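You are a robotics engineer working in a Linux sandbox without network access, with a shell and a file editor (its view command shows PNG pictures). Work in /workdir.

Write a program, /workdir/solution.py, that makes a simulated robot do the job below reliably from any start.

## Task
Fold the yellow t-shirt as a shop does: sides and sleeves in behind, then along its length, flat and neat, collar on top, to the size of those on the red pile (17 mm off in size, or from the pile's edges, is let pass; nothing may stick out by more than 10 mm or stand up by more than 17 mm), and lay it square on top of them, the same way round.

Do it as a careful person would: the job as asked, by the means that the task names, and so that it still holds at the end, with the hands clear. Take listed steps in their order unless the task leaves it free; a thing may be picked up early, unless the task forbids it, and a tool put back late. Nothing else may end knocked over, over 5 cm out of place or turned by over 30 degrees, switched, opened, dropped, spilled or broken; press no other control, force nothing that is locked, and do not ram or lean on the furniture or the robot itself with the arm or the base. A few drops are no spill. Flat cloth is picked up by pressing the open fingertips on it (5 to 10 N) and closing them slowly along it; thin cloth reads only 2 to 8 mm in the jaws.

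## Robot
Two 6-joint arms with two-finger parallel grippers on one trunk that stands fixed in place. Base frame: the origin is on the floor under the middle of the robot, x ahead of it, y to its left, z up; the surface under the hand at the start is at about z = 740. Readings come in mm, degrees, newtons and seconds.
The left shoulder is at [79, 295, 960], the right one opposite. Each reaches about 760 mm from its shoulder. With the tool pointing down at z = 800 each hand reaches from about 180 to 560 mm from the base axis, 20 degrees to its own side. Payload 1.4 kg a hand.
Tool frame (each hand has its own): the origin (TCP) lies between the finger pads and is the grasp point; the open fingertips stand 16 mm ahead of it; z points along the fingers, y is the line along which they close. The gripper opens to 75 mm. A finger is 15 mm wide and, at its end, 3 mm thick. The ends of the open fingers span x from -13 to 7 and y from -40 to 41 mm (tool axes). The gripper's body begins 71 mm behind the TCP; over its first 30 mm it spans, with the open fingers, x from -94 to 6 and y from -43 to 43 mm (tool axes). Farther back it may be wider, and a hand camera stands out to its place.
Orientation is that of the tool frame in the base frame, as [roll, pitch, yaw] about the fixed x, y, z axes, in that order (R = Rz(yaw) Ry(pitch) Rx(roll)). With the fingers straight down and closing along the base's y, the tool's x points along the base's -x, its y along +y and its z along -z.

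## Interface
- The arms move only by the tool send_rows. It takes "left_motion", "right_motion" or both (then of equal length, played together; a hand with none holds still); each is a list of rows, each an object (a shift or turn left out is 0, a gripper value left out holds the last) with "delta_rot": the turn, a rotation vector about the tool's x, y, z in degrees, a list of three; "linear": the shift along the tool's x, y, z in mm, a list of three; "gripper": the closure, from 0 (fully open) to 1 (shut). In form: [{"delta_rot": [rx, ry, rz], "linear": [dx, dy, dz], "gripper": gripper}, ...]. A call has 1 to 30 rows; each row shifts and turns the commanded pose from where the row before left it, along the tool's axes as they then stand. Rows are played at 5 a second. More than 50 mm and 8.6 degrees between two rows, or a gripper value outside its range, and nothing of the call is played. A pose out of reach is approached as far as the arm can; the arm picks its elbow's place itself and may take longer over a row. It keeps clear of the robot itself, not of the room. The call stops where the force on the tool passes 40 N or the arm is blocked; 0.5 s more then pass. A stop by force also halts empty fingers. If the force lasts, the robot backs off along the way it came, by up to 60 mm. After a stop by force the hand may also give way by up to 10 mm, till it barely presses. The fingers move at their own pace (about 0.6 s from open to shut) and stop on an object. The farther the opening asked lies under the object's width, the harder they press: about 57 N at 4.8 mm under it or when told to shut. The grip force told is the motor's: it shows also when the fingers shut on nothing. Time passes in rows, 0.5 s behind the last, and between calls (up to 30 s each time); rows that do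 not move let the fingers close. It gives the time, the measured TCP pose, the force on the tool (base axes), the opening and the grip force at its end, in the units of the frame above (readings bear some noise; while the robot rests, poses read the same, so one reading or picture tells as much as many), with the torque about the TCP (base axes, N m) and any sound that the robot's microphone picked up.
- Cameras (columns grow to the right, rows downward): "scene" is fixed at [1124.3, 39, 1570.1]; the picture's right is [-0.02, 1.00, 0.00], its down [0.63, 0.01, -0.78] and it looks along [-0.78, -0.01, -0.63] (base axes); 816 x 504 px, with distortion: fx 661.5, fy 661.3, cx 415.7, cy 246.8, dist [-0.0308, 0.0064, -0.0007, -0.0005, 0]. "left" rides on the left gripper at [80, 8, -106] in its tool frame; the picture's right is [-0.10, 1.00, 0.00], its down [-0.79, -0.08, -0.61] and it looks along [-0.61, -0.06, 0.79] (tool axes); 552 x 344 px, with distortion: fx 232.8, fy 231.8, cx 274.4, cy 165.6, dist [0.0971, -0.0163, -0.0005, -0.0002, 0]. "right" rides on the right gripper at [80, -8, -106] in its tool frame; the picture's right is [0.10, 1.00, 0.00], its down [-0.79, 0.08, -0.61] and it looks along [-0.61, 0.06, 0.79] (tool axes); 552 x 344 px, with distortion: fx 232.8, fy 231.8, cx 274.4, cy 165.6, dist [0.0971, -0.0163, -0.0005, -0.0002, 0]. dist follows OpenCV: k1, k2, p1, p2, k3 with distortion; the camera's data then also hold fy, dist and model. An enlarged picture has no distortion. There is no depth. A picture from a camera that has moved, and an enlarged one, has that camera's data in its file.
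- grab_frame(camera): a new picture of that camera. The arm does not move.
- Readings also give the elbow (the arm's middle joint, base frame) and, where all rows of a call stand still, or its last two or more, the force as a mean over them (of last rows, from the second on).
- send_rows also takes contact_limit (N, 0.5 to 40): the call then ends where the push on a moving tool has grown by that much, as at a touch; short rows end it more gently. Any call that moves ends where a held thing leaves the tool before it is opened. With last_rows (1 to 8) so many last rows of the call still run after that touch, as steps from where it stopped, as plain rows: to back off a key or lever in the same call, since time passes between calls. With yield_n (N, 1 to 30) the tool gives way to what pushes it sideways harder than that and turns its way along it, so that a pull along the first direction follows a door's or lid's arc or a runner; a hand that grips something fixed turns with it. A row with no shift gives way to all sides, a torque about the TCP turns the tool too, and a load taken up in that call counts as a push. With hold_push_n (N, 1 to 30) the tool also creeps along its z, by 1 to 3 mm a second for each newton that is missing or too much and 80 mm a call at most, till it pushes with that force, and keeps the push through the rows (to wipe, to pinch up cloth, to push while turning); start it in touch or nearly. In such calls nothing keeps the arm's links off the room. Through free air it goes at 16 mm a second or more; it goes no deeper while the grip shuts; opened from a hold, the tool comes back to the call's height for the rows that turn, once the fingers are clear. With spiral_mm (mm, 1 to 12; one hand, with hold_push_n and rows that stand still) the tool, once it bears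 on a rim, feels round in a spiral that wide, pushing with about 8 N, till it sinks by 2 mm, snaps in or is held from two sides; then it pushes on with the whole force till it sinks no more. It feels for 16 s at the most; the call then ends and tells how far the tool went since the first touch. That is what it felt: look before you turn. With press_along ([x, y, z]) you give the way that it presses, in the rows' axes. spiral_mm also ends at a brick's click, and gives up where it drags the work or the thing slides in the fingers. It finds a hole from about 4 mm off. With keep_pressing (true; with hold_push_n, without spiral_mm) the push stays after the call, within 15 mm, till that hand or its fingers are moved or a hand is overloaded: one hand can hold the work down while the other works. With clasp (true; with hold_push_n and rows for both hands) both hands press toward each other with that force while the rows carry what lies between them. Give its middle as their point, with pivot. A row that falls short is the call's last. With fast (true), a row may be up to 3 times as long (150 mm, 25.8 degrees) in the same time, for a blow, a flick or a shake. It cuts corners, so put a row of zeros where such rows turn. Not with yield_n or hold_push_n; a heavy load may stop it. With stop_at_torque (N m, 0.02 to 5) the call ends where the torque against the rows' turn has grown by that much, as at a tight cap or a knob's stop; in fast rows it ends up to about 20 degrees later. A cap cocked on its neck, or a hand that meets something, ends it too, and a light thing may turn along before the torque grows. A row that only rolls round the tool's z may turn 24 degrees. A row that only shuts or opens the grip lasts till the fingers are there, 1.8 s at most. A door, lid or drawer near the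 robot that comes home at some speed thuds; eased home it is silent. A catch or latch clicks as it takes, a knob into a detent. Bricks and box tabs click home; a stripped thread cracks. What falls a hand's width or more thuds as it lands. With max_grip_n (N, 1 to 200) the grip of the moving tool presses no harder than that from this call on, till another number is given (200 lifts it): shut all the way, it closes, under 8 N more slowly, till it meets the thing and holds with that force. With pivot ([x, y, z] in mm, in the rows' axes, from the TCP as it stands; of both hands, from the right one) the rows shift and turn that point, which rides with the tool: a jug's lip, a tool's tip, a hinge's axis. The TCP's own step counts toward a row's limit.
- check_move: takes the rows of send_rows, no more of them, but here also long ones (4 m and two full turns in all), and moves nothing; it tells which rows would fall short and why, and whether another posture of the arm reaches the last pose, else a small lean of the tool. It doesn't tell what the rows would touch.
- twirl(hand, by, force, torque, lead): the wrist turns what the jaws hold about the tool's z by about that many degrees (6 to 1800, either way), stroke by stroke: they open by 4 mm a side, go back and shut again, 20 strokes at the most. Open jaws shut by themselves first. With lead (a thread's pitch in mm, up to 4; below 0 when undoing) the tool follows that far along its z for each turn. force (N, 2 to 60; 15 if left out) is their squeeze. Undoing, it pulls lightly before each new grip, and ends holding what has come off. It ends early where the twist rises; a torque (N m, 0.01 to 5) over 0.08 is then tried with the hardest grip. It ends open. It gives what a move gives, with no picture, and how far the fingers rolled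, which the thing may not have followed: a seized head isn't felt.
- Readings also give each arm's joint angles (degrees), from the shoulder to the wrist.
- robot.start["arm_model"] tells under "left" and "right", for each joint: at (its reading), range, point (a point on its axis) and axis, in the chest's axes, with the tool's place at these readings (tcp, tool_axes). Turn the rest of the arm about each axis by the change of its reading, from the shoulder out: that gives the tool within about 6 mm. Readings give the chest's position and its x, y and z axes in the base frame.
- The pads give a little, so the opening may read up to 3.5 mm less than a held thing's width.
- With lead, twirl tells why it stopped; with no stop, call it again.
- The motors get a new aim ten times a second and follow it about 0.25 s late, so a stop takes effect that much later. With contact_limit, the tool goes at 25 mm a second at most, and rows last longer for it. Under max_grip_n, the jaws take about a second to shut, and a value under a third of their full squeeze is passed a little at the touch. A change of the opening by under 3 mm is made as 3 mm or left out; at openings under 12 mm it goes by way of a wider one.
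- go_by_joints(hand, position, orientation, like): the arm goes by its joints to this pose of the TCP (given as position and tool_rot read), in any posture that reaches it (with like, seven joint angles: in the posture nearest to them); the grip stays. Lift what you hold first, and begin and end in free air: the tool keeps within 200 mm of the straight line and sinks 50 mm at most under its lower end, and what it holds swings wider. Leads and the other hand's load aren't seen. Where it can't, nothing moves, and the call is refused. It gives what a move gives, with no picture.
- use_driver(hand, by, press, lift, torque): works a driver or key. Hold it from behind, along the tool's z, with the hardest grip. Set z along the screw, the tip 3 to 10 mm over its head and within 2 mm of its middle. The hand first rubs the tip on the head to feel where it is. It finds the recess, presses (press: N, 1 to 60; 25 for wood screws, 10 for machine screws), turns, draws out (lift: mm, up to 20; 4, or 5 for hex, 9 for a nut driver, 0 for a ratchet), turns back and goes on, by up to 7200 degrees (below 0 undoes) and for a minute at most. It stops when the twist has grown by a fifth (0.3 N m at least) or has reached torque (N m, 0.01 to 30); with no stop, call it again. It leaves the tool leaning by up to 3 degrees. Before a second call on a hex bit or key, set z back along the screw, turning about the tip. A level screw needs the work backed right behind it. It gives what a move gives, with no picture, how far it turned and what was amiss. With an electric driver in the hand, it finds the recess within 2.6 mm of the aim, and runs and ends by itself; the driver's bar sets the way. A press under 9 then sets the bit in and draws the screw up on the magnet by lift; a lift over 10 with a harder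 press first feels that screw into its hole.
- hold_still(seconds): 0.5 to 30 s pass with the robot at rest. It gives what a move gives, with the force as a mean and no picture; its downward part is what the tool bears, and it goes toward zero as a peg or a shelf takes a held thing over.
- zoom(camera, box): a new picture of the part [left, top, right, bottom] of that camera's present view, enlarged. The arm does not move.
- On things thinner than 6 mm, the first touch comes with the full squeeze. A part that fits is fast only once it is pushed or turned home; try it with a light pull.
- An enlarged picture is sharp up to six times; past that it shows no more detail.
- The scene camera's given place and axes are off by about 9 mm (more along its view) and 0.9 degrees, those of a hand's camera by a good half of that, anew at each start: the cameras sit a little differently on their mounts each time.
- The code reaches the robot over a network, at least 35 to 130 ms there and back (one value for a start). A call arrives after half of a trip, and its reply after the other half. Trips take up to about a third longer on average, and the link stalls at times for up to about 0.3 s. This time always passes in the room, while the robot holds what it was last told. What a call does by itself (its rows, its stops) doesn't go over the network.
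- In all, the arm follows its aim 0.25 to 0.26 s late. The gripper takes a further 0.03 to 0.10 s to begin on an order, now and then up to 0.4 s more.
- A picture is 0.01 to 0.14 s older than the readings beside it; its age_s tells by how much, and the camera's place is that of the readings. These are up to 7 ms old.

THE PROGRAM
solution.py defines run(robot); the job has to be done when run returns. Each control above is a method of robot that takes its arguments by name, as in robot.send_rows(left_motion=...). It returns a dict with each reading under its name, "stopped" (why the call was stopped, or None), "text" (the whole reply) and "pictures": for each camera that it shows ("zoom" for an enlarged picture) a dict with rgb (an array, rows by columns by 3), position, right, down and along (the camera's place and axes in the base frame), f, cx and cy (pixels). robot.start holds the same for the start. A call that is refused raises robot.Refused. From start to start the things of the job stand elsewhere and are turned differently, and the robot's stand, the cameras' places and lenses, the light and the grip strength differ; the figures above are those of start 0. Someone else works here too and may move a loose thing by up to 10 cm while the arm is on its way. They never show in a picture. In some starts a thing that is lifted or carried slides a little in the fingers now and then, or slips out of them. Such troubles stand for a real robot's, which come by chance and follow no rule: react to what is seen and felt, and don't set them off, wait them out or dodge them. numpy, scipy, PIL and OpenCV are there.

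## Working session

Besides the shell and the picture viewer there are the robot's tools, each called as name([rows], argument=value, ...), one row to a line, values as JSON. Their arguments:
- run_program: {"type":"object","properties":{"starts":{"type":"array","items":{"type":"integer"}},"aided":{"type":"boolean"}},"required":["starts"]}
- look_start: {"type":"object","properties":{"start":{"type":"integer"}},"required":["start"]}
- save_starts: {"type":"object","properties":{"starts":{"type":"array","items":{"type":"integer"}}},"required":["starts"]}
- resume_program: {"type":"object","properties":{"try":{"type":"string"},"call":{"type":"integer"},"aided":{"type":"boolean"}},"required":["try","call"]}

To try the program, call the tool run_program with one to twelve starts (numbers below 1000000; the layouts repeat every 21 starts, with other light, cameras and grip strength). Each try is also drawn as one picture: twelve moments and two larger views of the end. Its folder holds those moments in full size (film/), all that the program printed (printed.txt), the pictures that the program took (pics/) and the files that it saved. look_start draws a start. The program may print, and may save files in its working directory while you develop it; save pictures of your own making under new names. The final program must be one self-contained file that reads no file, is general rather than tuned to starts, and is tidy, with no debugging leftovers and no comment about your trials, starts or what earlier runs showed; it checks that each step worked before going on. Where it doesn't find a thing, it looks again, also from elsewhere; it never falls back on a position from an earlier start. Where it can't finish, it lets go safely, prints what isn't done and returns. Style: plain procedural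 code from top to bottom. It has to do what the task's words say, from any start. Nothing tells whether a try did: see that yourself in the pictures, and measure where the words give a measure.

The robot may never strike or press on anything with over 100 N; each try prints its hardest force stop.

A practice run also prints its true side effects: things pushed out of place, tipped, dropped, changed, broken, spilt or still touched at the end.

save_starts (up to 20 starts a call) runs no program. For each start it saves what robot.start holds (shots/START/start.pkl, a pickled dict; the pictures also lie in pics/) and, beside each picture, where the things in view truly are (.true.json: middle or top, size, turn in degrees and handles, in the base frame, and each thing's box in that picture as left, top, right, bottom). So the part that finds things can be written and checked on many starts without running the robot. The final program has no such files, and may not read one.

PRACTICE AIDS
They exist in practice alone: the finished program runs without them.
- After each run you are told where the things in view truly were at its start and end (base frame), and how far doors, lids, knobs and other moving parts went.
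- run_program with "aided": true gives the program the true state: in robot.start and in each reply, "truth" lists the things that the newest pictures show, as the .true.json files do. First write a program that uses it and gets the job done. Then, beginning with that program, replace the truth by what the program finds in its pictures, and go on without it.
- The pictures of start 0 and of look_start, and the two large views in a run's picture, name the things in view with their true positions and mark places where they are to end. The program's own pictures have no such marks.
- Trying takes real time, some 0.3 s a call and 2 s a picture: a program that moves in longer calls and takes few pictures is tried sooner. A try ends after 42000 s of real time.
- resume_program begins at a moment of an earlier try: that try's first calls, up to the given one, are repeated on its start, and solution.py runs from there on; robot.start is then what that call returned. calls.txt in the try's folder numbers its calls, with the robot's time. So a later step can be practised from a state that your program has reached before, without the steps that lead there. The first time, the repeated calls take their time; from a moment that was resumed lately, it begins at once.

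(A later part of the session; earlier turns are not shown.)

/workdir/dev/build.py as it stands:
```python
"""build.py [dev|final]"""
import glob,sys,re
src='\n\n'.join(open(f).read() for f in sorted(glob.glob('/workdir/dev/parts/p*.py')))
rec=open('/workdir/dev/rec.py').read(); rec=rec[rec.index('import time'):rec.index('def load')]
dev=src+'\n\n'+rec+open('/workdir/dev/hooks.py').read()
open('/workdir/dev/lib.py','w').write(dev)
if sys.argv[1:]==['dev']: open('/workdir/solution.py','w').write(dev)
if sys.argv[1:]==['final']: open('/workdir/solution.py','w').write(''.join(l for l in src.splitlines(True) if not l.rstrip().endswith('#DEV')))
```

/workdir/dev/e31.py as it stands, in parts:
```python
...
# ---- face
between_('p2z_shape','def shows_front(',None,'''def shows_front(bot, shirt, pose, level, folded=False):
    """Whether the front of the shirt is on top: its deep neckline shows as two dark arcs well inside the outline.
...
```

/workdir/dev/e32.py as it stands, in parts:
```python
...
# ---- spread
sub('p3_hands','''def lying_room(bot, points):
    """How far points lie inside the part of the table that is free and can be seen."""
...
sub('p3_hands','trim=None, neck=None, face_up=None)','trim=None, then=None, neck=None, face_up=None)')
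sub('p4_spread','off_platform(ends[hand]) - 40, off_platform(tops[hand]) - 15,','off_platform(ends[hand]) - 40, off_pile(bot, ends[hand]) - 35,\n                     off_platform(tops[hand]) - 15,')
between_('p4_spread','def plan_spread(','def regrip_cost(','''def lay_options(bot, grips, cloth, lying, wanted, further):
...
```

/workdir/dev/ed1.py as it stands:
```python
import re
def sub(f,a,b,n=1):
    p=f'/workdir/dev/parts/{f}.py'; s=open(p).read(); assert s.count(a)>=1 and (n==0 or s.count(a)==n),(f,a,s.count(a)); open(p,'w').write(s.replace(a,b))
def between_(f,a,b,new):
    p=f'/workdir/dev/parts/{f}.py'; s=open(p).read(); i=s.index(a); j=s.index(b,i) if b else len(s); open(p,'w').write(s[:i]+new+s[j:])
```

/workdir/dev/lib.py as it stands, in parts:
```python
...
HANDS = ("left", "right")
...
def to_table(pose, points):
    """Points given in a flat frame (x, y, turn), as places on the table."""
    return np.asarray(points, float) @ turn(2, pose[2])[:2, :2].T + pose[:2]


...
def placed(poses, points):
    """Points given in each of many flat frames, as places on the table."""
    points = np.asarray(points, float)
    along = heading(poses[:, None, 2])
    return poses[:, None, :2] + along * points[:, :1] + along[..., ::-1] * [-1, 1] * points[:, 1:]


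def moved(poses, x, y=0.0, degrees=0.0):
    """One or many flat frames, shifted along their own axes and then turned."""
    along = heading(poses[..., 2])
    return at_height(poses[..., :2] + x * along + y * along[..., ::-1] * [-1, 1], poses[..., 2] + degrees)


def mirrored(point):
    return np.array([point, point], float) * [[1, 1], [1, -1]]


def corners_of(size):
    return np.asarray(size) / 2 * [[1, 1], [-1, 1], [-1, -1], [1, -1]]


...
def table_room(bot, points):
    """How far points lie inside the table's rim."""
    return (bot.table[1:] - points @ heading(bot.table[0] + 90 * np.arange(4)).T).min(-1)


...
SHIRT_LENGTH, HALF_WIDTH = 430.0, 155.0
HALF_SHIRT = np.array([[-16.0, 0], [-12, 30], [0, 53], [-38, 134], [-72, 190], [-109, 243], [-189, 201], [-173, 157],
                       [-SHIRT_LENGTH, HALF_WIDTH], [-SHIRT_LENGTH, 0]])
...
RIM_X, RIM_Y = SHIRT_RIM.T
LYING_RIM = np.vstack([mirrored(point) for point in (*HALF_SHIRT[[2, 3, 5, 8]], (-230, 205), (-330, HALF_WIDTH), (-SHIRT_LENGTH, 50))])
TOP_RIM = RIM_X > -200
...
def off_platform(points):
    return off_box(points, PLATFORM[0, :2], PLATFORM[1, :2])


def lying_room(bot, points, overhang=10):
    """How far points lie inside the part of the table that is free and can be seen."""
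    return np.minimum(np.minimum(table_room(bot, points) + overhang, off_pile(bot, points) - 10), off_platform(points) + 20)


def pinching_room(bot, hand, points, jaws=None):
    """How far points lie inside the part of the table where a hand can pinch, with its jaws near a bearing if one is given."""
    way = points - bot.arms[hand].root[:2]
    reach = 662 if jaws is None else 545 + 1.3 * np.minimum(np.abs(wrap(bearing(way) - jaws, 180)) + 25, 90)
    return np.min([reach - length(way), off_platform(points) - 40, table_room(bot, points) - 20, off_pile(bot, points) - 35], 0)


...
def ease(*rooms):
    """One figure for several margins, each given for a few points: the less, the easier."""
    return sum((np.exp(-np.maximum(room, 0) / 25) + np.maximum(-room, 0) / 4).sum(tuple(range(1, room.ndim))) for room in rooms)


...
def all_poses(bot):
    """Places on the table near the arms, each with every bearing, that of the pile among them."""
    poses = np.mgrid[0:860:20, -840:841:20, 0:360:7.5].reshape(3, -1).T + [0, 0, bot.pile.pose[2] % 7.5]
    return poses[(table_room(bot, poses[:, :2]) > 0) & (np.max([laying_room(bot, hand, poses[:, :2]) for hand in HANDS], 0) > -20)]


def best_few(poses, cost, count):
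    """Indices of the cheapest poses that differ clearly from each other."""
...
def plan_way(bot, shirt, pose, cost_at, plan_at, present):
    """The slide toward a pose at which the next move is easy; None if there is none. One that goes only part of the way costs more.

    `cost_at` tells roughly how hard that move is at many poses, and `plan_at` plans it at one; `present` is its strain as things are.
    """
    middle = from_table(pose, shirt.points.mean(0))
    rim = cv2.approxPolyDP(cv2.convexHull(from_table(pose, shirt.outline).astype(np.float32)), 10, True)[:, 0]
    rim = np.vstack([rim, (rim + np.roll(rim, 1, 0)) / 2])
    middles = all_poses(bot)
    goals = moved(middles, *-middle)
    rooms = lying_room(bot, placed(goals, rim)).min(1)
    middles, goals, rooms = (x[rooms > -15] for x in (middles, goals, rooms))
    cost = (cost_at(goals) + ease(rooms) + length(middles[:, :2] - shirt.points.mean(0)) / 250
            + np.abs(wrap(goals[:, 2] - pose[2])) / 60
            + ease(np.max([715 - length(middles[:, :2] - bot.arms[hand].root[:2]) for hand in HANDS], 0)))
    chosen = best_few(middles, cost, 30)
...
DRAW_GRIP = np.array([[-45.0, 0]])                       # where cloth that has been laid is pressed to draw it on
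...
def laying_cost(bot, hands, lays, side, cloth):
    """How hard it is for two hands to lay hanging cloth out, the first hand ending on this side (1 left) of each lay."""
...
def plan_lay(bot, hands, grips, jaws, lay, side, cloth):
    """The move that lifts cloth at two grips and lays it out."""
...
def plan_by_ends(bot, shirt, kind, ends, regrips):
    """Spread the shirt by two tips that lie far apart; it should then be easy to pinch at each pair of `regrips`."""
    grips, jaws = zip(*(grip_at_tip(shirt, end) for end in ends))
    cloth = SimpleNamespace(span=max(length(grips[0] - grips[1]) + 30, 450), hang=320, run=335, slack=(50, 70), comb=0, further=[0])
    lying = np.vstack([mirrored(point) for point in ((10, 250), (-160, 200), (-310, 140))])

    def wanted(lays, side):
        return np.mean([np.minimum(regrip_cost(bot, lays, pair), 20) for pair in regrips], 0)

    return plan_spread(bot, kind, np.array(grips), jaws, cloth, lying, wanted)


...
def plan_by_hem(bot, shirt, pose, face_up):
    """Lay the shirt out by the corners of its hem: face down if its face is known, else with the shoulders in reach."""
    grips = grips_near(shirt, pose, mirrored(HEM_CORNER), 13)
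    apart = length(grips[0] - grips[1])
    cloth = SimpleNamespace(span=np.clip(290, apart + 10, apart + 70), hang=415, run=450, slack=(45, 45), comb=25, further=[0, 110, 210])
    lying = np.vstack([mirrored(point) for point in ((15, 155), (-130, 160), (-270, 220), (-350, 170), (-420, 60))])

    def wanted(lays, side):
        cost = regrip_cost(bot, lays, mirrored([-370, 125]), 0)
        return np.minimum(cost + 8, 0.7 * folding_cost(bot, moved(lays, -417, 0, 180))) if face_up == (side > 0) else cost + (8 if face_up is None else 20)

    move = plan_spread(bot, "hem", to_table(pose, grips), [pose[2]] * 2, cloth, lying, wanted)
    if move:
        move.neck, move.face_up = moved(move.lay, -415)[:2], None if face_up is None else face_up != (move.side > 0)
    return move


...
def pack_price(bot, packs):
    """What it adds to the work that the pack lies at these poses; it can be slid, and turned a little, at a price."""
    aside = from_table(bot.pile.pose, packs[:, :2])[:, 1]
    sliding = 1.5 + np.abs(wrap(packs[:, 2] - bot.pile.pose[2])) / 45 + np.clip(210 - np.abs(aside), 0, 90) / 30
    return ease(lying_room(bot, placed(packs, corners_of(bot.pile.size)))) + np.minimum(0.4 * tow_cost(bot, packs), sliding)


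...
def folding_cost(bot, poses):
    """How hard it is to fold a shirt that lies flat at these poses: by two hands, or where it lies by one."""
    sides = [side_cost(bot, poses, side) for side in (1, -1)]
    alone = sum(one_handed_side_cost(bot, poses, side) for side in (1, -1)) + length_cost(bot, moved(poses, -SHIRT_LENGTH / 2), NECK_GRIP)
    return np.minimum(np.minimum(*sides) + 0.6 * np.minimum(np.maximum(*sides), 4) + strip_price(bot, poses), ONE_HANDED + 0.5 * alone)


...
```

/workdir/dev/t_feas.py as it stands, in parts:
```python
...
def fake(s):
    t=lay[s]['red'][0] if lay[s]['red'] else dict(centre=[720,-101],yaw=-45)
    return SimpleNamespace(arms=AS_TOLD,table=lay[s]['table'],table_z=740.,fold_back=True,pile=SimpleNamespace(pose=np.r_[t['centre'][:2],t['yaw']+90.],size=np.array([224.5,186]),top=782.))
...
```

```bash
cd /workdir/dev; grep -v "trim\|got\|laid\|slid " /tmp/mock_14_False.txt | cut -c1-260; echo; grep "MOVE\|try" /tmp/mock_16_True.txt /tmp/mock_17_False.txt -h | cut -c1-260
```

```text
MOVE line strain 1.5 cost 0.0 [360.  200.  267.5] left [398.8 476.8 741.2]->[360. 200. 755.] jaws [51.8 -3.4] lean [10.  0.] 
MOVE ends strain 0.9 cost 12.6 [560. 280. 350.] right [360.5 206.7 744. ]->[518.   41.9 755. ] jaws [116.2 100.2] lean [35. 30.] left [379.1 659.9 741.2]->[602.  518.1 755. ] jaws [87.3 71. ] lean [10. 30.] 
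neck? 0.60 [ 324.9  192.  -156.3]
hem? 0.46 [142.6 351.2 170. ]
hem, one side? 0.68 [143.9 361.2 169.8]
flat? [ 142.5  350.9 -190.1] gaps body 18 yoke -99
flat? [ 141.1  343.2 -189.9] gaps body 169 yoke 169
shoulders at -65.08 158.60000000000002 [[ -68.4  156.6]
 [ -55.5 -163.8]]
MOVE shoulders strain 6.2 cost 68.7 [480. 320. 320.] right [450.4  76.1 743.3]->[374.4 194.1 755. ] jaws [-166.3  121. ] lean [28. 30.] left [310.  364.3 740. ]->[585.6 445.9 755. ] jaws [-166.3  124.8] lean [ 0.  35.5] 
neck? 0.68 [505.3 297.  -37.2]
hem? 0.99 [504.5 295.6 322.4]
shoulders at -46.6 119.0 [[ -44.6  119.9]
 [ -45.7 -119.2]]
MOVE shoulders strain 1.8 cost 31.4 [420.  340.  132.5] left [542.2 419.5 741.2]->[511.1 423.5 755. ] jaws [142.8 134.5] lean [10. 15.] right [396.8 229.6 744. ]->[328.9 256.5 755. ] jaws [142.8 135. ] lean [35. 45.] 
neck? 0.83 [ 382.9  375.5 -228.5]
hem? 0.99 [380.6 374.1 130.8]
flat? [ 380.6  374.1 -229.2] gaps body 1 yoke -99
flat? [ 380.4  374.7 -229.3] gaps body 0 yoke -0
sleeves [array([-123.9,  242.3]), array([-122.8, -244.1])] neck [-1.1 -2.4]
try at [ 380.4  374.7 -229.3] handicap 0 strain 1.2 rough 20.0
make way [ 380.4  374.7 -229.3] -> [346.8 680.6 110. ] share 0.45 totals [ inf  inf 14.1  inf 11.7 12.7]
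MOVE side strain 1.2 cost 5.6  left [288. 140. 740.]->[457.6 284.5 762. ] jaws [30.4 27.8] lean [0. 0.] right [546.  -32.  743.3]->[599.9  13.9 762. ] jaws [60.4 47.4] lean [28.  30.3] 
flat? [ 380.9  375.  -229.3] gaps body 1 yoke -0
edge 1 at collar 90 hem 89 rough 0.9
try at [ 380.9  375.  -229.3] handicap 0 strain 115.0 rough 73.6
make way [ 380.9  375.  -229.3] -> [347.  617.2  87.5] share 0.45 totals [22.2 25.2 19.7 28.7 18.  25.8 29.2]
try at [ 380.9  375.  -229.3] handicap 6.0 strain 0.9 rough 31.8
make way [ 380.9  375.  -229.3] -> [268.4 282.8 207.5] share 0.45 totals [ inf  inf  inf 26.9  inf  inf  inf]
MOVE slide strain 0.2 cost 17.1 [ 357.8  497.1 -248.7] left [430.5 317.4 744.6]->[385.3 426.3 744.6] jaws [115.7  96.3] lean [5. 5.] 
flat? [ 358.3  497.5 -248.6] gaps body 1 yoke 0
edge 1 at collar 91 hem 91 rough 0.3
try at [ 358.3  497.5 -248.6] handicap 0 strain 115.2 rough 59.7
make way [ 358.3  497.5 -248.6] -> [473.8 553.2  65. ] share 1 totals [12. inf inf inf inf inf inf]
MOVE slide strain 2.1 cost 4.4 [ 473.8  553.2 -295. ] left [386.  426.7 744.6]->[441.7 484.3 744.9] jaws [141.4  95. ] lean [5.  7.5] right [453.6 193.3 748.5]->[319.5 274.3 748.5] jaws [171.4 125. ] lean [40. 40.] 
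flat? [ 475.4  552.7 -295.2] gaps body 1 yoke 0
edge 1 at collar 93 hem 90 rough 0.3
try at [ 475.4  552.7 -295.2] handicap 0 strain 1.2 rough 4.6
MOVE side strain 1.2 cost 0.0  left [628.  354.  743.3]->[423.8 452.1 762. ] jaws [134.3 141.8] lean [28. 15.] right [426.  116.  742.4]->[349.9 152.6 762. ] jaws [154.3 160.4] lean [20. 30.] 
FOLDED [ 382.4  358.8 -295.1] [429.9 180.3] out 0.8 in -15.0 
try at [ 382.4  358.8 -295.1] handicap 0 strain 122.0 rough 104.6
make way [ 382.4  358.8 -295.1] -> [457.2 163.1 132.5] share 0.7 totals [35.6  inf]
MOVE slide strain 1.5 cost 7.5 [ 434.6  222.4 -247.8] left [424.8 449.4 744.6]->[396.8 315.  744.6] jaws [ 79.9 127.2] lean [5. 5.] right [292.9 219.6 747. ]->[476.3  62.3 747.8] jaws [ 154.9 -157.8] lean [25.  32.5] 
FOLDED [ 434.9  222.6 -247.7] [429.2 180.2] out 1.0 in -16.2 
try at [ 434.9  222.6 -247.7] handicap 0 strain 125.0 rough 84.4
make way [ 434.9  222.6 -247.7] -> [456.7 163.7 132.5] share 1 totals [35.1  inf]
MOVE slide strain 0.6 cost 2.6 [ 456.7  163.7 -227.5] left [376.6 306.8 744.6]->[372.9 222.6 744.6] jaws [67.3 87.5] lean [5. 5.] right [456.3  54.2 746.4]->[535.  13. 747.] jaws [ 97.3 117.5] lean [20. 25.] 
FOLDED [ 456.9  163.  -227.5] [429.8 179. ] out 1.2 in -15.3 
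try at [ 456.9  163.  -227.5] handicap 0 strain 8.7 rough 26.6
MOVE length strain 8.7 cost 10.1  right [274. 262. 744.]->[548.4 -37.6 768. ] jaws [162.5 165.9] lean [35.  35.3] left [372. 354. 743.]->[648.6  51.9 768. ] jaws [132.5 102.2] lean [25. 45.] 
FOLDED [542.3  69.7 -47.5] [225.9 185.4] out 0.8 in -1.6 
try at [542.3  69.7 -47.5] handicap 0 strain 7272.0 rough 10228.2

MOVE line strain 0.3 cost 0.0 [320. 680.  94.] left [347.5 290.3 740. ]->[320. 680. 755.] jaws [ 98.3 160.1] lean [ 0. 15.] 
MOVE ends strain 0.9 cost 8.2 [640.  160.  356.5] left [319.5 673.6 741.2]->[654.7 400.8 755. ] jaws [94.9 73.1] lean [10. 30.] right [352.5 222.3 744. ]->[625.3 -80.8 755. ] jaws [123.3  98.1] lean [35. 30.] 
MOVE shoulders strain 2.3 cost 11.3 [700.  80. 334.] right [388.9 176.7 743.3]->[644.5 -33.7 755. ] jaws [142.4 149.8] lean [28. 45.] left [544.5 366.  741.2]->[755.5 193.7 755. ] jaws [142.4 171.3] lean [10.  48.8] 
try at [754.   64.8 -26.7] handicap 0 strain 7.1 rough 8.4
MOVE side strain 7.1 cost 1.2  left [548.  -84.  744.5]->[648.7 116.  762. ] jaws [63.3 53.3] lean [40.  48.4] right [318.  126.  744.5]->[350.6 190.7 762. ] jaws [123.3 127.2] lean [40. 45.] 
try at [754.4  65.7 -26.6] handicap 0 strain 116.8 rough 97.9
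try at [754.4  65.7 -26.6] handicap 6.0 strain 113.8 rough 28.3
MOVE slide strain 0.3 cost 5.4 [475.9 368.5 -26. ] left [490.  296.8 744.9]->[208.9 596.6 744.6] jaws [108.4 109. ] lean [7.5 5. ] 
try at [475.5 367.6 -26.2] handicap 0 strain 115.5 rough 122.0
try at [475.5 367.6 -26.2] handicap 6.0 strain 0.2 rough 1.3
MOVE side strain 0.2 cost 0.0  left [472.  618.  742.4]->[374.8 414.8 762. ] jaws [64.4 65. ] lean [20.  0.] 
MOVE side strain 0.3 cost 0.0  left [162. 674. 740.]->[129.7 606.5 762. ] jaws [-115.6 -117.8] lean [0. 0.] 
try at [281.7 461.7 -26.1] handicap 0 strain 235.0 rough 90.1
try at [281.7 461.7 -26.1] handicap 12.0 strain 2.4 rough 4.3
MOVE length strain 2.4 cost 0.0  left [452.  380.  741.2]->[ 99.8 552.4 768. ] jaws [153.9 156.9] lean [10. 15.] 
try at [167.8 517.7 153.8] handicap 0 strain 437.4 rough 624.4
MOVE slide strain 0.5 cost 0.2 [520.5 360.1  34. ] left [165.9 513.6 744.3]->[517.9 363.8 744.9] jaws [-116.2  124. ] lean [2.5 7.5] 
try at [520.3 360.2  34.1] handicap 0 strain 0.4 rough 0.2
MOVE tow strain 0.4 cost 0.0  left [536.  274.  742.4]->[555.2 -17.5 796. ] jaws [124.1 130.3] lean [23.7 35.5] 
MOVE nudge strain 0.2 cost 0.0  left [518.  156.  783.2]->[534.5 165.7 794. ] jaws [128.6 122.5] lean [10.  24.8] 
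MOVE line strain 0.2 cost 0.0 [420.  640.   82.5] left [381.5 254.3 741.2]->[420. 640. 755.] jaws [ 98.3 147.9] lean [10. 15.] 
MOVE ends strain 1.0 cost 6.4 [580.  200.  352.5] left [419.2 633.3 741.2]->[611.5 439.4 755. ] jaws [83.8 77.6] lean [10. 30.] right [360.6 184.1 743.3]->[548.5 -39.4 755. ] jaws [113.1 105. ] lean [28. 30.] 
MOVE shoulders strain 2.2 cost 17.2 [260. 480. 165.] right [314.6 193.1 742.4]->[217.4 320.9 755. ] jaws [149.5 170.4] lean [20.  67.5] left [535.4 426.7 741.2]->[302.6 639.1 755. ] jaws [139.5 173.6] lean [10. 15.] 
try at [ 220.6  500.3 -194.9] handicap 0 strain 114.4 rough 73.7
try at [ 220.6  500.3 -194.9] handicap 6.0 strain 0.5 rough 2.4
MOVE side strain 0.5 cost 0.0  left [274. 254. 743.]->[330.6 467.7 762. ] jaws [75.2 76.8] lean [25.  0.] 
MOVE side strain 0.2 cost 0.0  left [588.  260.  742.4]->[605.3 325.4 762. ] jaws [75.2 79.6] lean [20. 30.] 
try at [ 221.  502. -195.] handicap 0 strain 114.1 rough 161.2
try at [ 221.  502. -195.] handicap 6.0 strain 0.3 rough 2.1
MOVE side strain 0.3 cost 0.0  left [388.  688.  741.2]->[326.8 468.8 762. ] jaws [74.4 77.3] lean [10.  0.] 
MOVE side strain 1.0 cost 0.0  left [658.  526.  744.5]->[637.3 452.1 762. ] jaws [84.4 82.5] lean [40. 45.] 
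try at [ 428.   444.1 -194.9] handicap 0 strain 228.4 rough 75.8
try at [ 428.   444.1 -194.9] handicap 12.0 strain 2.1 rough 3.4
MOVE length strain 2.1 cost 0.0  left [246.  494.  741.8]->[624.2 393.3 768. ] jaws [165.1 155.7] lean [15. 30.] 
try at [550.4 412.9 -15. ] handicap 0 strain 159.1 rough 226.7
MOVE slide strain 0.3 cost 0.1 [500.2 360.4  60. ] left [548.2 412.2 745.5]->[500.3 358.1 744.6] jaws [ 75. 150.] lean [12.5  5. ] 
try at [501.1 360.7  60.1] handicap 0 strain 0.8 rough 0.5
MOVE tow strain 0.8 cost 0.0  left [550.  284.  743.3]->[692.7  12.7 796. ] jaws [150.1 155.6] lean [30.6 45. ] 
MOVE nudge strain 0.7 cost 0.0  left [630.    2.  786.5]->[631.4 -20.2 794. ] jaws [58.1 60.7] lean [40. 45.] 
```

```bash
cd /workdir/dev; cat > t_lay3.py <<'E'
from t_feas import *
import lib
for s in map(int,sys.argv[1:]):
    bot=fake(s); print('layout',s)
    P=all_poses(bot); P=moved(P,215); r=lying_room(bot,placed(P,LYING_RIM)); ok=r.min(1)>-30; P=P[ok]; c=folding_cost(bot,P)+ease(r[ok])
    print(' fold',*[f'{P[i]} {c[i]:.1f}' for i in best_few(P,c,6)],sep=' | ')
    for kind in ('sh','hem'):
        if kind=='sh':
            x=-60; cloth=SimpleNamespace(span=310,hang=430+x,run=430+x+45); lying=LYING_RIM-[x,0]; fin=lambda l:moved(l,-x)
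        else:
            cloth=SimpleNamespace(span=290,hang=415,run=450); lying=np.vstack([mirrored(p) for p in ((15,155),(-130,160),(-270,220),(-350,170),(-420,60))]); fin=lambda l:moved(l,-417,0,180)
        for further in (0,110,210,300):
            lays=all_poses(bot); rooms=lying_room(bot,placed(lays,np.vstack([lying,mirrored([-cloth.run,120])])),10+min(further,120)); ok=rooms.min(1)>-50; lays,rooms=lays[ok],rooms[ok]
            T=dict(room=ease(rooms),fold=folding_cost(bot,fin(moved(lays,further))),lay=np.min([laying_cost(bot,h,lays,1,cloth) for h in (HANDS,HANDS[::-1])],0))
            if further:
                T['draw']=3+further/100+np.min([ease(pinching_room(bot,h,placed(lays,DRAW_GRIP+[[0,0],[further,0]]))-15) for h in HANDS],0); T['room2']=ease(lying_room(bot,placed(moved(lays,further),lying)))
            c=sum(T.values()); print(' ',kind,further,*[f"{lays[i]} {c[i]:.1f} "+' '.join(f'{k} {v[i]:.1f}' for k,v in T.items()) for i in best_few(lays,c,2)],sep=' | ')
E
./py t_lay3.py 14 16 17 11
```

```text
layout 14
 fold | [313.5 729.9 102.5] 6.4 | [246.5 722.  110. ] 6.5 | [361.3 734.2  95. ] 6.5 | [409.4 714.8  87.5] 6.8 | [306.5 702.  110. ] 6.9 | [200.7 710.7 117.5] 7.1
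  | sh | 0 | [440.  320.  132.5] 25.8 room 4.8 fold 10.3 lay 10.7 | [420. 300. 140.] 29.2 room 10.1 fold 9.6 lay 9.5
  | sh | 110 | [260. 520. 170.] 41.0 room 1.5 fold 10.9 lay 22.1 draw 4.2 room2 2.3 | [300.  520.  162.5] 41.4 room 10.8 fold 8.9 lay 16.4 draw 4.2 room2 1.1
  | sh | 210 | [440.  360.  132.5] 38.4 room 4.1 fold 12.8 lay 9.1 draw 5.2 room2 7.3 | [460.  380.  117.5] 41.4 room 7.9 fold 7.1 lay 16.0 draw 5.2 room2 5.2
  | sh | 300 | [480. 320. 110.] 34.8 room 2.1 fold 6.3 lay 18.6 draw 6.4 room2 1.3 | [460. 360. 125.] 36.1 room 3.8 fold 12.6 lay 13.0 draw 6.1 room2 0.6
  | hem | 0 | [700.  60. 320.] 22.5 room 2.5 fold 8.6 lay 11.3 | [680.   40.  312.5] 24.9 room 2.2 fold 8.2 lay 14.6
  | hem | 110 | [280.  520.  162.5] 48.8 room 3.8 fold 14.2 lay 26.0 draw 4.2 room2 0.8 | [420. 360. 125.] 52.8 room 2.0 fold 9.9 lay 13.9 draw 4.1 room2 22.8
  | hem | 210 | [380.  380.  132.5] 32.1 room 6.6 fold 11.4 lay 6.5 draw 5.2 room2 2.4 | [400. 400. 125.] 34.6 room 4.5 fold 8.2 lay 14.2 draw 5.1 room2 2.7
  | hem | 300 | [400.  360.  132.5] 25.8 room 1.8 fold 8.1 lay 8.4 draw 6.1 room2 1.4 | [400. 320. 125.] 27.0 room 3.7 fold 7.1 lay 7.8 draw 6.1 room2 2.2
layout 16
 fold | [405.  694.5  94. ] 5.9 | [377.1 670.7 101.5] 6.0 | [337.1 710.7 101.5] 6.0 | [445.  654.5  94. ] 6.1 | [433.1 694.6  86.5] 6.1 | [493.1 674.6  86.5] 6.2
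  | sh | 0 | [280.  480.  161.5] 16.7 room 2.6 fold 10.3 lay 3.8 | [280. 420. 169.] 17.0 room 1.4 fold 10.4 lay 5.2
  | sh | 110 | [360. 480. 154.] 18.0 room 1.3 fold 8.1 lay 3.5 draw 4.1 room2 0.9 | [320.  440.  161.5] 20.6 room 1.7 fold 8.3 lay 2.4 draw 4.4 room2 3.9
  | sh | 210 | [420.  480.  146.5] 34.4 room 3.1 fold 10.0 lay 13.1 draw 5.1 room2 3.2 | [380. 460. 154.] 36.6 room 2.0 fold 13.0 lay 7.3 draw 5.2 room2 9.1
  | sh | 300 | [460. 300. 109.] 29.3 room 2.3 fold 6.7 lay 13.7 draw 6.1 room2 0.4 | [460.  260.  101.5] 30.3 room 1.9 fold 6.2 lay 14.6 draw 6.5 room2 1.1
  | hem | 0 | [640.    0.  311.5] 17.9 room 2.0 fold 9.7 lay 6.1 | [260.  460.  161.5] 22.4 room 2.7 fold 10.6 lay 9.1
  | hem | 110 | [300. 500. 154.] 32.3 room 1.5 fold 13.8 lay 12.1 draw 4.2 room2 0.6 | [320.  520.  146.5] 35.4 room 1.9 fold 8.6 lay 20.5 draw 4.1 room2 0.2
  | hem | 210 | [300. 500. 154.] 29.0 room 1.5 fold 8.6 lay 12.1 draw 5.1 room2 1.6 | [380. 340. 124.] 30.0 room 2.8 fold 12.0 lay 7.5 draw 5.2 room2 2.6
  | hem | 300 | [400. 300. 124.] 22.9 room 1.0 fold 6.9 lay 7.6 draw 6.1 room2 1.2 | [400.  260.  116.5] 25.2 room 1.7 fold 7.1 lay 7.9 draw 6.2 room2 2.3
layout 17
 fold | [522.3 598.6  67.5] 5.3 | [475.6 607.7  75. ] 5.4 | [567.5 586.2  60. ] 5.7 | [428.1 593.2  82.5] 6.1 | [351.9 713.2  97.5] 6.2 | [420. 695.  90.] 6.2
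  | sh | 0 | [260. 460. 165.] 15.0 room 3.6 fold 8.6 lay 2.8 | [240.  420.  172.5] 17.7 room 2.4 fold 10.5 lay 4.8
  | sh | 110 | [320.  500.  157.5] 23.8 room 3.1 fold 8.4 lay 7.1 draw 4.2 room2 1.0 | [280. 500. 165.] 30.1 room 0.8 fold 10.5 lay 12.2 draw 4.3 room2 2.3
  | sh | 210 | [300. 540. 150.] 40.4 room 1.2 fold 10.8 lay 21.7 draw 5.1 room2 1.6 | [460.  300.  127.5] 40.4 room 10.4 fold 6.8 lay 14.4 draw 5.1 room2 3.7
  | sh | 300 | [300. 520. 150.] 34.0 room 2.8 fold 8.2 lay 15.8 draw 6.0 room2 1.2 | [280.  540.  157.5] 36.2 room 0.7 fold 9.7 lay 17.8 draw 6.0 room2 1.9
  | hem | 0 | [260. 460. 165.] 22.2 room 1.5 fold 9.1 lay 11.6 | [240.  400.  172.5] 23.7 room 1.9 fold 10.1 lay 11.7
  | hem | 110 | [300.  500.  157.5] 38.2 room 2.3 fold 14.8 lay 16.1 draw 4.2 room2 0.9 | [340. 500. 150.] 41.7 room 12.8 fold 12.1 lay 12.3 draw 4.1 room2 0.4
  | hem | 210 | [300.  500.  157.5] 34.4 room 2.3 fold 10.0 lay 16.1 draw 5.1 room2 1.0 | [340. 500. 150.] 38.6 room 12.8 fold 8.0 lay 12.3 draw 5.1 room2 0.3
  | hem | 300 | [440. 300. 120.] 31.4 room 2.8 fold 6.2 lay 16.0 draw 6.0 room2 0.4 | [420.  320.  127.5] 32.9 room 7.2 fold 6.8 lay 12.3 draw 6.1 room2 0.5
layout 11
 fold | [495.6 527.7  75. ] 4.3 | [542.3 518.6  67.5] 4.4 | [495.6 587.7  75. ] 4.6 | [542.3 578.6  67.5] 4.6 | [468.1 513.2  82.5] 4.6 | [567.5 506.2  60. ] 4.6
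  | sh | 0 | [340.  340.  142.5] 6.7 room 0.4 fold 5.5 lay 0.8 | [320. 320. 150.] 7.0 room 0.6 fold 5.8 lay 0.6
  | sh | 110 | [380.  340.  142.5] 12.6 room 0.6 fold 6.1 lay 1.0 draw 4.1 room2 0.8 | [400. 360. 135.] 12.7 room 0.4 fold 6.2 lay 1.5 draw 4.1 room2 0.5
  | sh | 210 | [500.  220.   67.5] 23.6 room 2.3 fold 5.8 lay 10.3 draw 5.1 room2 0.1 | [420.  260.   82.5] 23.8 room 2.9 fold 4.3 lay 11.2 draw 5.1 room2 0.3
  | sh | 300 | [500.  220.   67.5] 24.6 room 2.3 fold 5.8 lay 10.3 draw 6.0 room2 0.0 | [400.  460.  142.5] 24.6 room 0.0 fold 10.4 lay 7.1 draw 6.0 room2 1.1
  | hem | 0 | [320. 340. 150.] 7.6 room 0.5 fold 6.2 lay 1.0 | [300.  300.  157.5] 7.7 room 0.7 fold 6.2 lay 0.7
  | hem | 110 | [360.  400.  142.5] 21.2 room 0.2 fold 13.5 lay 2.5 draw 4.2 room2 0.8 | [380. 360. 135.] 21.5 room 0.9 fold 11.3 lay 4.6 draw 4.1 room2 0.4
  | hem | 210 | [360.  440.  142.5] 21.9 room 0.1 fold 9.1 lay 7.2 draw 5.2 room2 0.3 | [340. 460. 150.] 22.1 room 0.1 fold 10.9 lay 5.5 draw 5.2 room2 0.5
  | hem | 300 | [340. 460. 150.] 21.2 room 0.1 fold 8.6 lay 5.5 draw 6.0 room2 1.0 | [360.  420.  142.5] 21.4 room 0.1 fold 8.5 lay 4.7 draw 6.0 room2 2.1
```

```bash
cd /workdir/dev; cat > e33.py <<'E'
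from ed1 import *
sub('p2z_shape','''LYING_RIM = np.vstack([mirrored(point) for point in (*HALF_SHIRT[[2, 3, 5, 8]], (-230, 205), (-330, HALF_WIDTH), (-SHIRT_LENGTH, 50))])''',
'''LYING = np.vstack([mirrored(point) for point in (*HALF_SHIRT[[2, 3, 5, 8]], (-230, 205), (-330, HALF_WIDTH), (-SHIRT_LENGTH, 50),
                                                 (-140, 70), (-290, 50))])''')
sub('p4_spread','LYING_RIM','LYING',0)
sub('p4_spread','((15, 155), (-130, 160), (-270, 220), (-350, 170), (-420, 60))','((15, 155), (15, 50), (-130, 160), (-130, 50), (-270, 220), (-270, 70), (-350, 170), (-420, 60))')
sub('p4_spread','((10, 250), (-160, 200), (-310, 140))','((10, 250), (10, 80), (-160, 200), (-160, 70), (-310, 140), (-310, 40))')
sub('p5_fold','placed(packs, corners_of(bot.pile.size))','placed(packs, np.vstack([corners_of(bot.pile.size), [0, 0]]))')
sub('p3_hands','rim = np.vstack([rim, (rim + np.roll(rim, 1, 0)) / 2])','rim = np.vstack([rim, (rim + np.roll(rim, 1, 0)) / 2, (rim + middle) / 2])')
E
python3 e33.py; python3 build.py; sed -i 's/LYING_RIM/LYING/g; s/((15,155),(-130,160),(-270,220),(-350,170),(-420,60))/((15, 155), (15, 50), (-130, 160), (-130, 50), (-270, 220), (-270, 70), (-350, 170), (-420, 60))/' t_lay3.py; ./py t_lay3.py 14 16 17
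```

```text
layout 14
 fold | [313.5 729.9 102.5] 6.4 | [246.5 722.  110. ] 6.5 | [361.3 734.2  95. ] 6.5 | [409.4 714.8  87.5] 6.8 | [306.5 702.  110. ] 6.9 | [200.7 710.7 117.5] 7.1
  | sh | 0 | [240. 500. 170.] 30.0 room 2.4 fold 9.5 lay 18.1 | [220.  460.  177.5] 31.2 room 2.8 fold 9.6 lay 18.8
  | sh | 110 | [260. 520. 170.] 41.0 room 1.5 fold 10.9 lay 22.1 draw 4.2 room2 2.3 | [300.  520.  162.5] 41.4 room 10.8 fold 8.9 lay 16.4 draw 4.2 room2 1.1
  | sh | 210 | [180. 660.  20.] 52.8 room 5.1 fold 9.1 lay 33.4 draw 5.1 room2 0.1 | [280. 560. 155.] 52.9 room 7.6 fold 10.3 lay 27.3 draw 5.1 room2 2.5
  | sh | 300 | [300. 560. 155.] 53.6 room 9.9 fold 7.9 lay 27.7 draw 6.0 room2 2.0 | [280.  580.  147.5] 58.8 room 3.0 fold 8.1 lay 41.2 draw 6.0 room2 0.6
  | hem | 0 | [240. 480. 170.] 36.3 room 2.6 fold 10.5 lay 23.2 | [280.  520.  162.5] 39.0 room 3.8 fold 9.3 lay 26.0
  | hem | 110 | [280.  520.  162.5] 48.9 room 3.8 fold 14.2 lay 26.0 draw 4.2 room2 0.8 | [300. 540. 155.] 53.9 room 11.2 fold 9.0 lay 29.3 draw 4.1 room2 0.2
  | hem | 210 | [280.  520.  162.5] 47.7 room 3.8 fold 10.4 lay 26.0 draw 5.1 room2 2.5 | [380. 420. 140.] 50.0 room 25.0 fold 10.3 lay 8.6 draw 5.2 room2 0.9
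  | hem | 300 | [380. 420. 140.] 48.8 room 25.0 fold 8.1 lay 8.6 draw 6.0 room2 1.0 | [400. 300. 110.] 53.3 room 23.8 fold 8.2 lay 13.1 draw 6.1 room2 2.3
layout 16
 fold | [405.  694.5  94. ] 5.9 | [377.1 670.7 101.5] 6.0 | [337.1 710.7 101.5] 6.0 | [445.  654.5  94. ] 6.1 | [433.1 694.6  86.5] 6.1 | [493.1 674.6  86.5] 6.2
  | sh | 0 | [280.  480.  161.5] 16.7 room 2.6 fold 10.3 lay 3.8 | [280. 420. 169.] 17.0 room 1.5 fold 10.4 lay 5.2
  | sh | 110 | [360. 480. 154.] 18.0 room 1.3 fold 8.1 lay 3.5 draw 4.1 room2 0.9 | [320.  440.  161.5] 20.6 room 1.7 fold 8.3 lay 2.4 draw 4.4 room2 3.9
  | sh | 210 | [420.  480.  146.5] 34.5 room 3.1 fold 10.0 lay 13.1 draw 5.1 room2 3.2 | [380. 460. 154.] 36.7 room 2.0 fold 13.0 lay 7.3 draw 5.2 room2 9.1
  | sh | 300 | [380.  500.  146.5] 31.0 room 6.4 fold 8.1 lay 9.3 draw 6.0 room2 1.2 | [320. 520. 154.] 31.4 room 1.9 fold 9.8 lay 10.2 draw 6.0 room2 3.5
  | hem | 0 | [260.  460.  161.5] 22.5 room 2.7 fold 10.6 lay 9.1 | [300. 500. 154.] 22.9 room 1.5 fold 9.2 lay 12.1
  | hem | 110 | [300. 500. 154.] 32.3 room 1.5 fold 13.8 lay 12.1 draw 4.2 room2 0.6 | [320.  520.  146.5] 35.4 room 1.9 fold 8.6 lay 20.5 draw 4.1 room2 0.2
  | hem | 210 | [300. 500. 154.] 29.1 room 1.5 fold 8.6 lay 12.1 draw 5.1 room2 1.7 | [340.  500.  146.5] 34.9 room 7.7 fold 8.2 lay 13.5 draw 5.1 room2 0.4
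  | hem | 300 | [300. 500. 154.] 32.3 room 1.5 fold 11.7 lay 12.1 draw 6.0 room2 0.9 | [340.  500.  146.5] 36.6 room 7.7 fold 9.1 lay 13.5 draw 6.0 room2 0.4
layout 17
 fold | [522.3 598.6  67.5] 5.3 | [475.6 607.7  75. ] 5.4 | [567.5 586.2  60. ] 5.7 | [428.1 593.2  82.5] 6.1 | [351.9 713.2  97.5] 6.2 | [420. 695.  90.] 6.2
  | sh | 0 | [260. 460. 165.] 15.0 room 3.6 fold 8.6 lay 2.8 | [240.  420.  172.5] 17.7 room 2.4 fold 10.5 lay 4.8
  | sh | 110 | [320.  500.  157.5] 23.8 room 3.1 fold 8.4 lay 7.1 draw 4.2 room2 1.0 | [280. 500. 165.] 30.2 room 0.8 fold 10.5 lay 12.2 draw 4.3 room2 2.4
  | sh | 210 | [300. 540. 150.] 40.4 room 1.2 fold 10.8 lay 21.7 draw 5.1 room2 1.6 | [320.  520.  142.5] 40.6 room 2.4 fold 9.9 lay 21.9 draw 5.1 room2 1.3
  | sh | 300 | [300. 520. 150.] 34.0 room 2.8 fold 8.2 lay 15.8 draw 6.0 room2 1.3 | [280.  540.  157.5] 36.2 room 0.7 fold 9.7 lay 17.8 draw 6.0 room2 1.9
  | hem | 0 | [260. 460. 165.] 22.2 room 1.5 fold 9.1 lay 11.6 | [240.  400.  172.5] 23.8 room 2.0 fold 10.1 lay 11.7
  | hem | 110 | [300.  500.  157.5] 38.3 room 2.3 fold 14.8 lay 16.1 draw 4.2 room2 0.9 | [340. 500. 150.] 41.8 room 12.8 fold 12.1 lay 12.3 draw 4.1 room2 0.4
  | hem | 210 | [300.  500.  157.5] 34.5 room 2.3 fold 10.0 lay 16.1 draw 5.1 room2 1.0 | [340. 500. 150.] 38.6 room 12.8 fold 8.0 lay 12.3 draw 5.1 room2 0.4
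  | hem | 300 | [320.  480.  157.5] 34.1 room 4.7 fold 8.8 lay 12.6 draw 6.0 room2 2.0 | [340. 500. 150.] 39.7 room 12.8 fold 8.3 lay 12.3 draw 6.0 room2 0.4
```

```bash
cd /workdir/dev; cat > t_lay4.py <<'E'
from t_feas import *
import lib
for s in map(int,sys.argv[1:]):
    bot=fake(s); print('layout',s)
    for kind in ('sh','sh80','hem'):
        if kind[:2]=='sh':
            x=-60 if kind=='sh' else -46; cloth=SimpleNamespace(span=310 if kind=='sh' else 246,hang=430+x,run=430+x+45,slack=(35,30),comb=25); lying=LYING-[x,0]; fin=lambda l:moved(l,-x)
        else:
            cloth=SimpleNamespace(span=290,hang=415,run=450,slack=(45,45),comb=25); lying=np.vstack([mirrored(p) for p in ((15, 155), (15, 50), (-130, 160), (-130, 50), (-270, 220), (-270, 70), (-350, 170), (-420, 60))]); fin=lambda l:moved(l,-417,0,180)
        for further,sw in ((0,0),(110,0),(210,0),(300,0),(210,-20),(300,-20),(300,-35)):
            lays=all_poses(bot); rest=lambda l:moved(moved(l,0,0,sw),further,0,sw*(np.exp(-further/250))*-1)
            P=placed(lays,np.vstack([lying,mirrored([-cloth.run,120])]))
            rooms=lying_room(bot,P) if not further else np.minimum(table_room(bot,P)+120,off_platform(P)+20); ok=rooms.min(1)>-50; lays,rooms=lays[ok],rooms[ok]
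            T=dict(room=ease(rooms),fold=folding_cost(bot,fin(rest(lays))),lay=np.min([laying_cost(bot,h,lays,1,cloth) for h in (HANDS,HANDS[::-1])],0))
            if further:
                T['draw']=3+further/100+np.min([ease(pinching_room(bot,h,np.concatenate([placed(l,DRAW_GRIP) for l in (lays,rest(lays))],1))-15) for h in HANDS],0); T['room2']=ease(lying_room(bot,placed(rest(lays),lying)))
            c=sum(T.values()); i=c.argmin(); g=to_table(np.array([400,330,150.]),mirrored([0,cloth.span/2]))
            st=plan_lay(bot,HANDS[::-1],g,[150]*2,lays[i],1,cloth).strain
            print(' ',kind,further,sw,f"{lays[i]} {c[i]:.1f} "+' '.join(f'{k} {v[i]:.1f}' for k,v in T.items()),'strain %.1f'%st)
E
./py t_lay4.py 14 16
```

```text
layout 14
  sh 0 0 [240. 500. 170.] 30.0 room 2.4 fold 9.5 lay 18.1 strain 114.1
  sh 110 0 [340. 480. 155.] 17.3 room 0.0 fold 9.0 lay 2.5 draw 4.1 room2 1.6 strain 1.6
  sh 210 0 [440. 440. 140.] 28.6 room 0.0 fold 9.6 lay 12.4 draw 5.1 room2 1.4 strain 114.2
  sh 300 0 [400. 460. 140.] 23.7 room 0.0 fold 8.9 lay 7.8 draw 6.0 room2 1.0 strain 1.1
  sh 210 -20 [420.  380.  132.5] 19.5 room 0.0 fold 7.8 lay 4.5 draw 5.1 room2 2.0 strain 0.9
  sh 300 -20 [380.  360.  132.5] 15.2 room 0.1 fold 6.7 lay 1.6 draw 6.0 room2 0.9 strain 1.2
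  sh 300 -35 [360. 340. 140.] 14.2 room 0.1 fold 6.4 lay 0.8 draw 6.0 room2 0.9 strain 1.9
  sh80 0 0 [220.  460.  177.5] 43.4 room 4.5 fold 10.9 lay 28.0 strain 115.7
  sh80 110 0 [320. 460. 155.] 25.2 room 0.1 fold 10.0 lay 7.4 draw 4.2 room2 3.6 strain 2.0
  sh80 210 0 [400.  420.  147.5] 28.6 room 0.0 fold 11.6 lay 6.2 draw 5.2 room2 5.6 strain 2.2
  sh80 300 0 [420.  420.  132.5] 29.1 room 0.0 fold 10.6 lay 11.9 draw 6.0 room2 0.6 strain 1.3
  sh80 210 -20 [420.  400.  132.5] 24.2 room 0.0 fold 7.8 lay 9.6 draw 5.1 room2 1.8 strain 2.2
  sh80 300 -20 [380.  420.  147.5] 18.1 room 0.0 fold 8.6 lay 2.8 draw 6.0 room2 0.7 strain 2.1
  sh80 300 -35 [360. 360. 140.] 14.6 room 0.1 fold 6.5 lay 1.4 draw 6.0 room2 0.7 strain 1.0
  hem 0 0 [240. 480. 170.] 36.3 room 2.6 fold 10.5 lay 23.2 strain 114.3
  hem 110 0 [340.  500.  147.5] 29.5 room 0.0 fold 11.4 lay 12.8 draw 4.1 room2 1.1 strain 107.5
  hem 210 0 [340.  460.  147.5] 22.4 room 0.0 fold 9.4 lay 7.2 draw 5.2 room2 0.6 strain 2.4
  hem 300 0 [340.  440.  147.5] 22.0 room 0.0 fold 8.9 lay 4.6 draw 6.0 room2 2.5 strain 1.9
  hem 210 -20 [340.  420.  147.5] 15.9 room 0.0 fold 8.0 lay 2.0 draw 5.1 room2 0.6 strain 1.0
  hem 300 -20 [360. 380. 140.] 16.9 room 0.0 fold 8.3 lay 2.0 draw 6.0 room2 0.6 strain 0.8
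  hem 300 -35 [360. 380. 140.] 16.4 room 0.0 fold 8.0 lay 2.0 draw 6.0 room2 0.3 strain 0.8
layout 16
  sh 0 0 [280.  480.  161.5] 16.7 room 2.6 fold 10.3 lay 3.8 strain 101.8
  sh 110 0 [360. 460. 154.] 15.9 room 0.0 fold 8.4 lay 2.2 draw 4.1 room2 1.2 strain 2.0
  sh 210 0 [440. 420. 139.] 27.0 room 0.0 fold 9.0 lay 11.4 draw 5.1 room2 1.5 strain 113.9
  sh 300 0 [400. 440. 139.] 23.7 room 0.0 fold 10.5 lay 5.9 draw 6.0 room2 1.2 strain 1.9
  sh 210 -20 [420.  380.  131.5] 18.3 room 0.0 fold 7.4 lay 4.8 draw 5.1 room2 0.9 strain 0.8
  sh 300 -20 [400.  340.  131.5] 14.8 room 0.0 fold 6.8 lay 1.5 draw 6.0 room2 0.5 strain 2.0
  sh 300 -35 [380.  320.  131.5] 13.4 room 0.1 fold 5.9 lay 1.1 draw 6.0 room2 0.3 strain 1.8
  sh80 0 0 [280. 400. 169.] 23.8 room 2.1 fold 10.6 lay 11.1 strain 113.5
  sh80 110 0 [340. 440. 154.] 19.5 room 0.0 fold 9.9 lay 3.4 draw 4.2 room2 2.0 strain 2.2
  sh80 210 0 [420.  420.  146.5] 26.3 room 0.0 fold 8.7 lay 10.9 draw 5.1 room2 1.5 strain 114.8
  sh80 300 0 [420.  420.  131.5] 28.9 room 0.0 fold 9.8 lay 12.6 draw 6.0 room2 0.6 strain 2.4
  sh80 210 -20 [420.  360.  131.5] 20.5 room 0.0 fold 6.9 lay 6.7 draw 5.1 room2 1.7 strain 1.0
  sh80 300 -20 [380.  420.  146.5] 18.3 room 0.0 fold 8.2 lay 3.4 draw 6.0 room2 0.7 strain 1.7
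  sh80 300 -35 [400.  320.  131.5] 14.1 room 0.0 fold 6.0 lay 1.8 draw 6.0 room2 0.2 strain 0.6
  hem 0 0 [260.  460.  161.5] 22.5 room 2.7 fold 10.6 lay 9.1 strain 3.0
  hem 110 0 [340. 440. 154.] 25.3 room 0.0 fold 14.9 lay 4.1 draw 4.2 room2 1.9 strain 1.3
  hem 210 0 [340.  460.  146.5] 22.7 room 0.0 fold 9.0 lay 7.9 draw 5.1 room2 0.5 strain 2.1
  hem 300 0 [360.  440.  146.5] 21.9 room 0.0 fold 8.5 lay 6.2 draw 6.0 room2 1.2 strain 2.8
  hem 210 -20 [340. 360. 139.] 15.5 room 0.1 fold 7.7 lay 1.6 draw 5.2 room2 0.9 strain 2.3
  hem 300 -20 [380. 300. 124.] 17.1 room 0.1 fold 6.8 lay 3.4 draw 6.0 room2 0.8 strain 1.7
  hem 300 -35 [360.  300.  131.5] 15.6 room 0.1 fold 6.9 lay 1.9 draw 6.0 room2 0.7 strain 1.7
```

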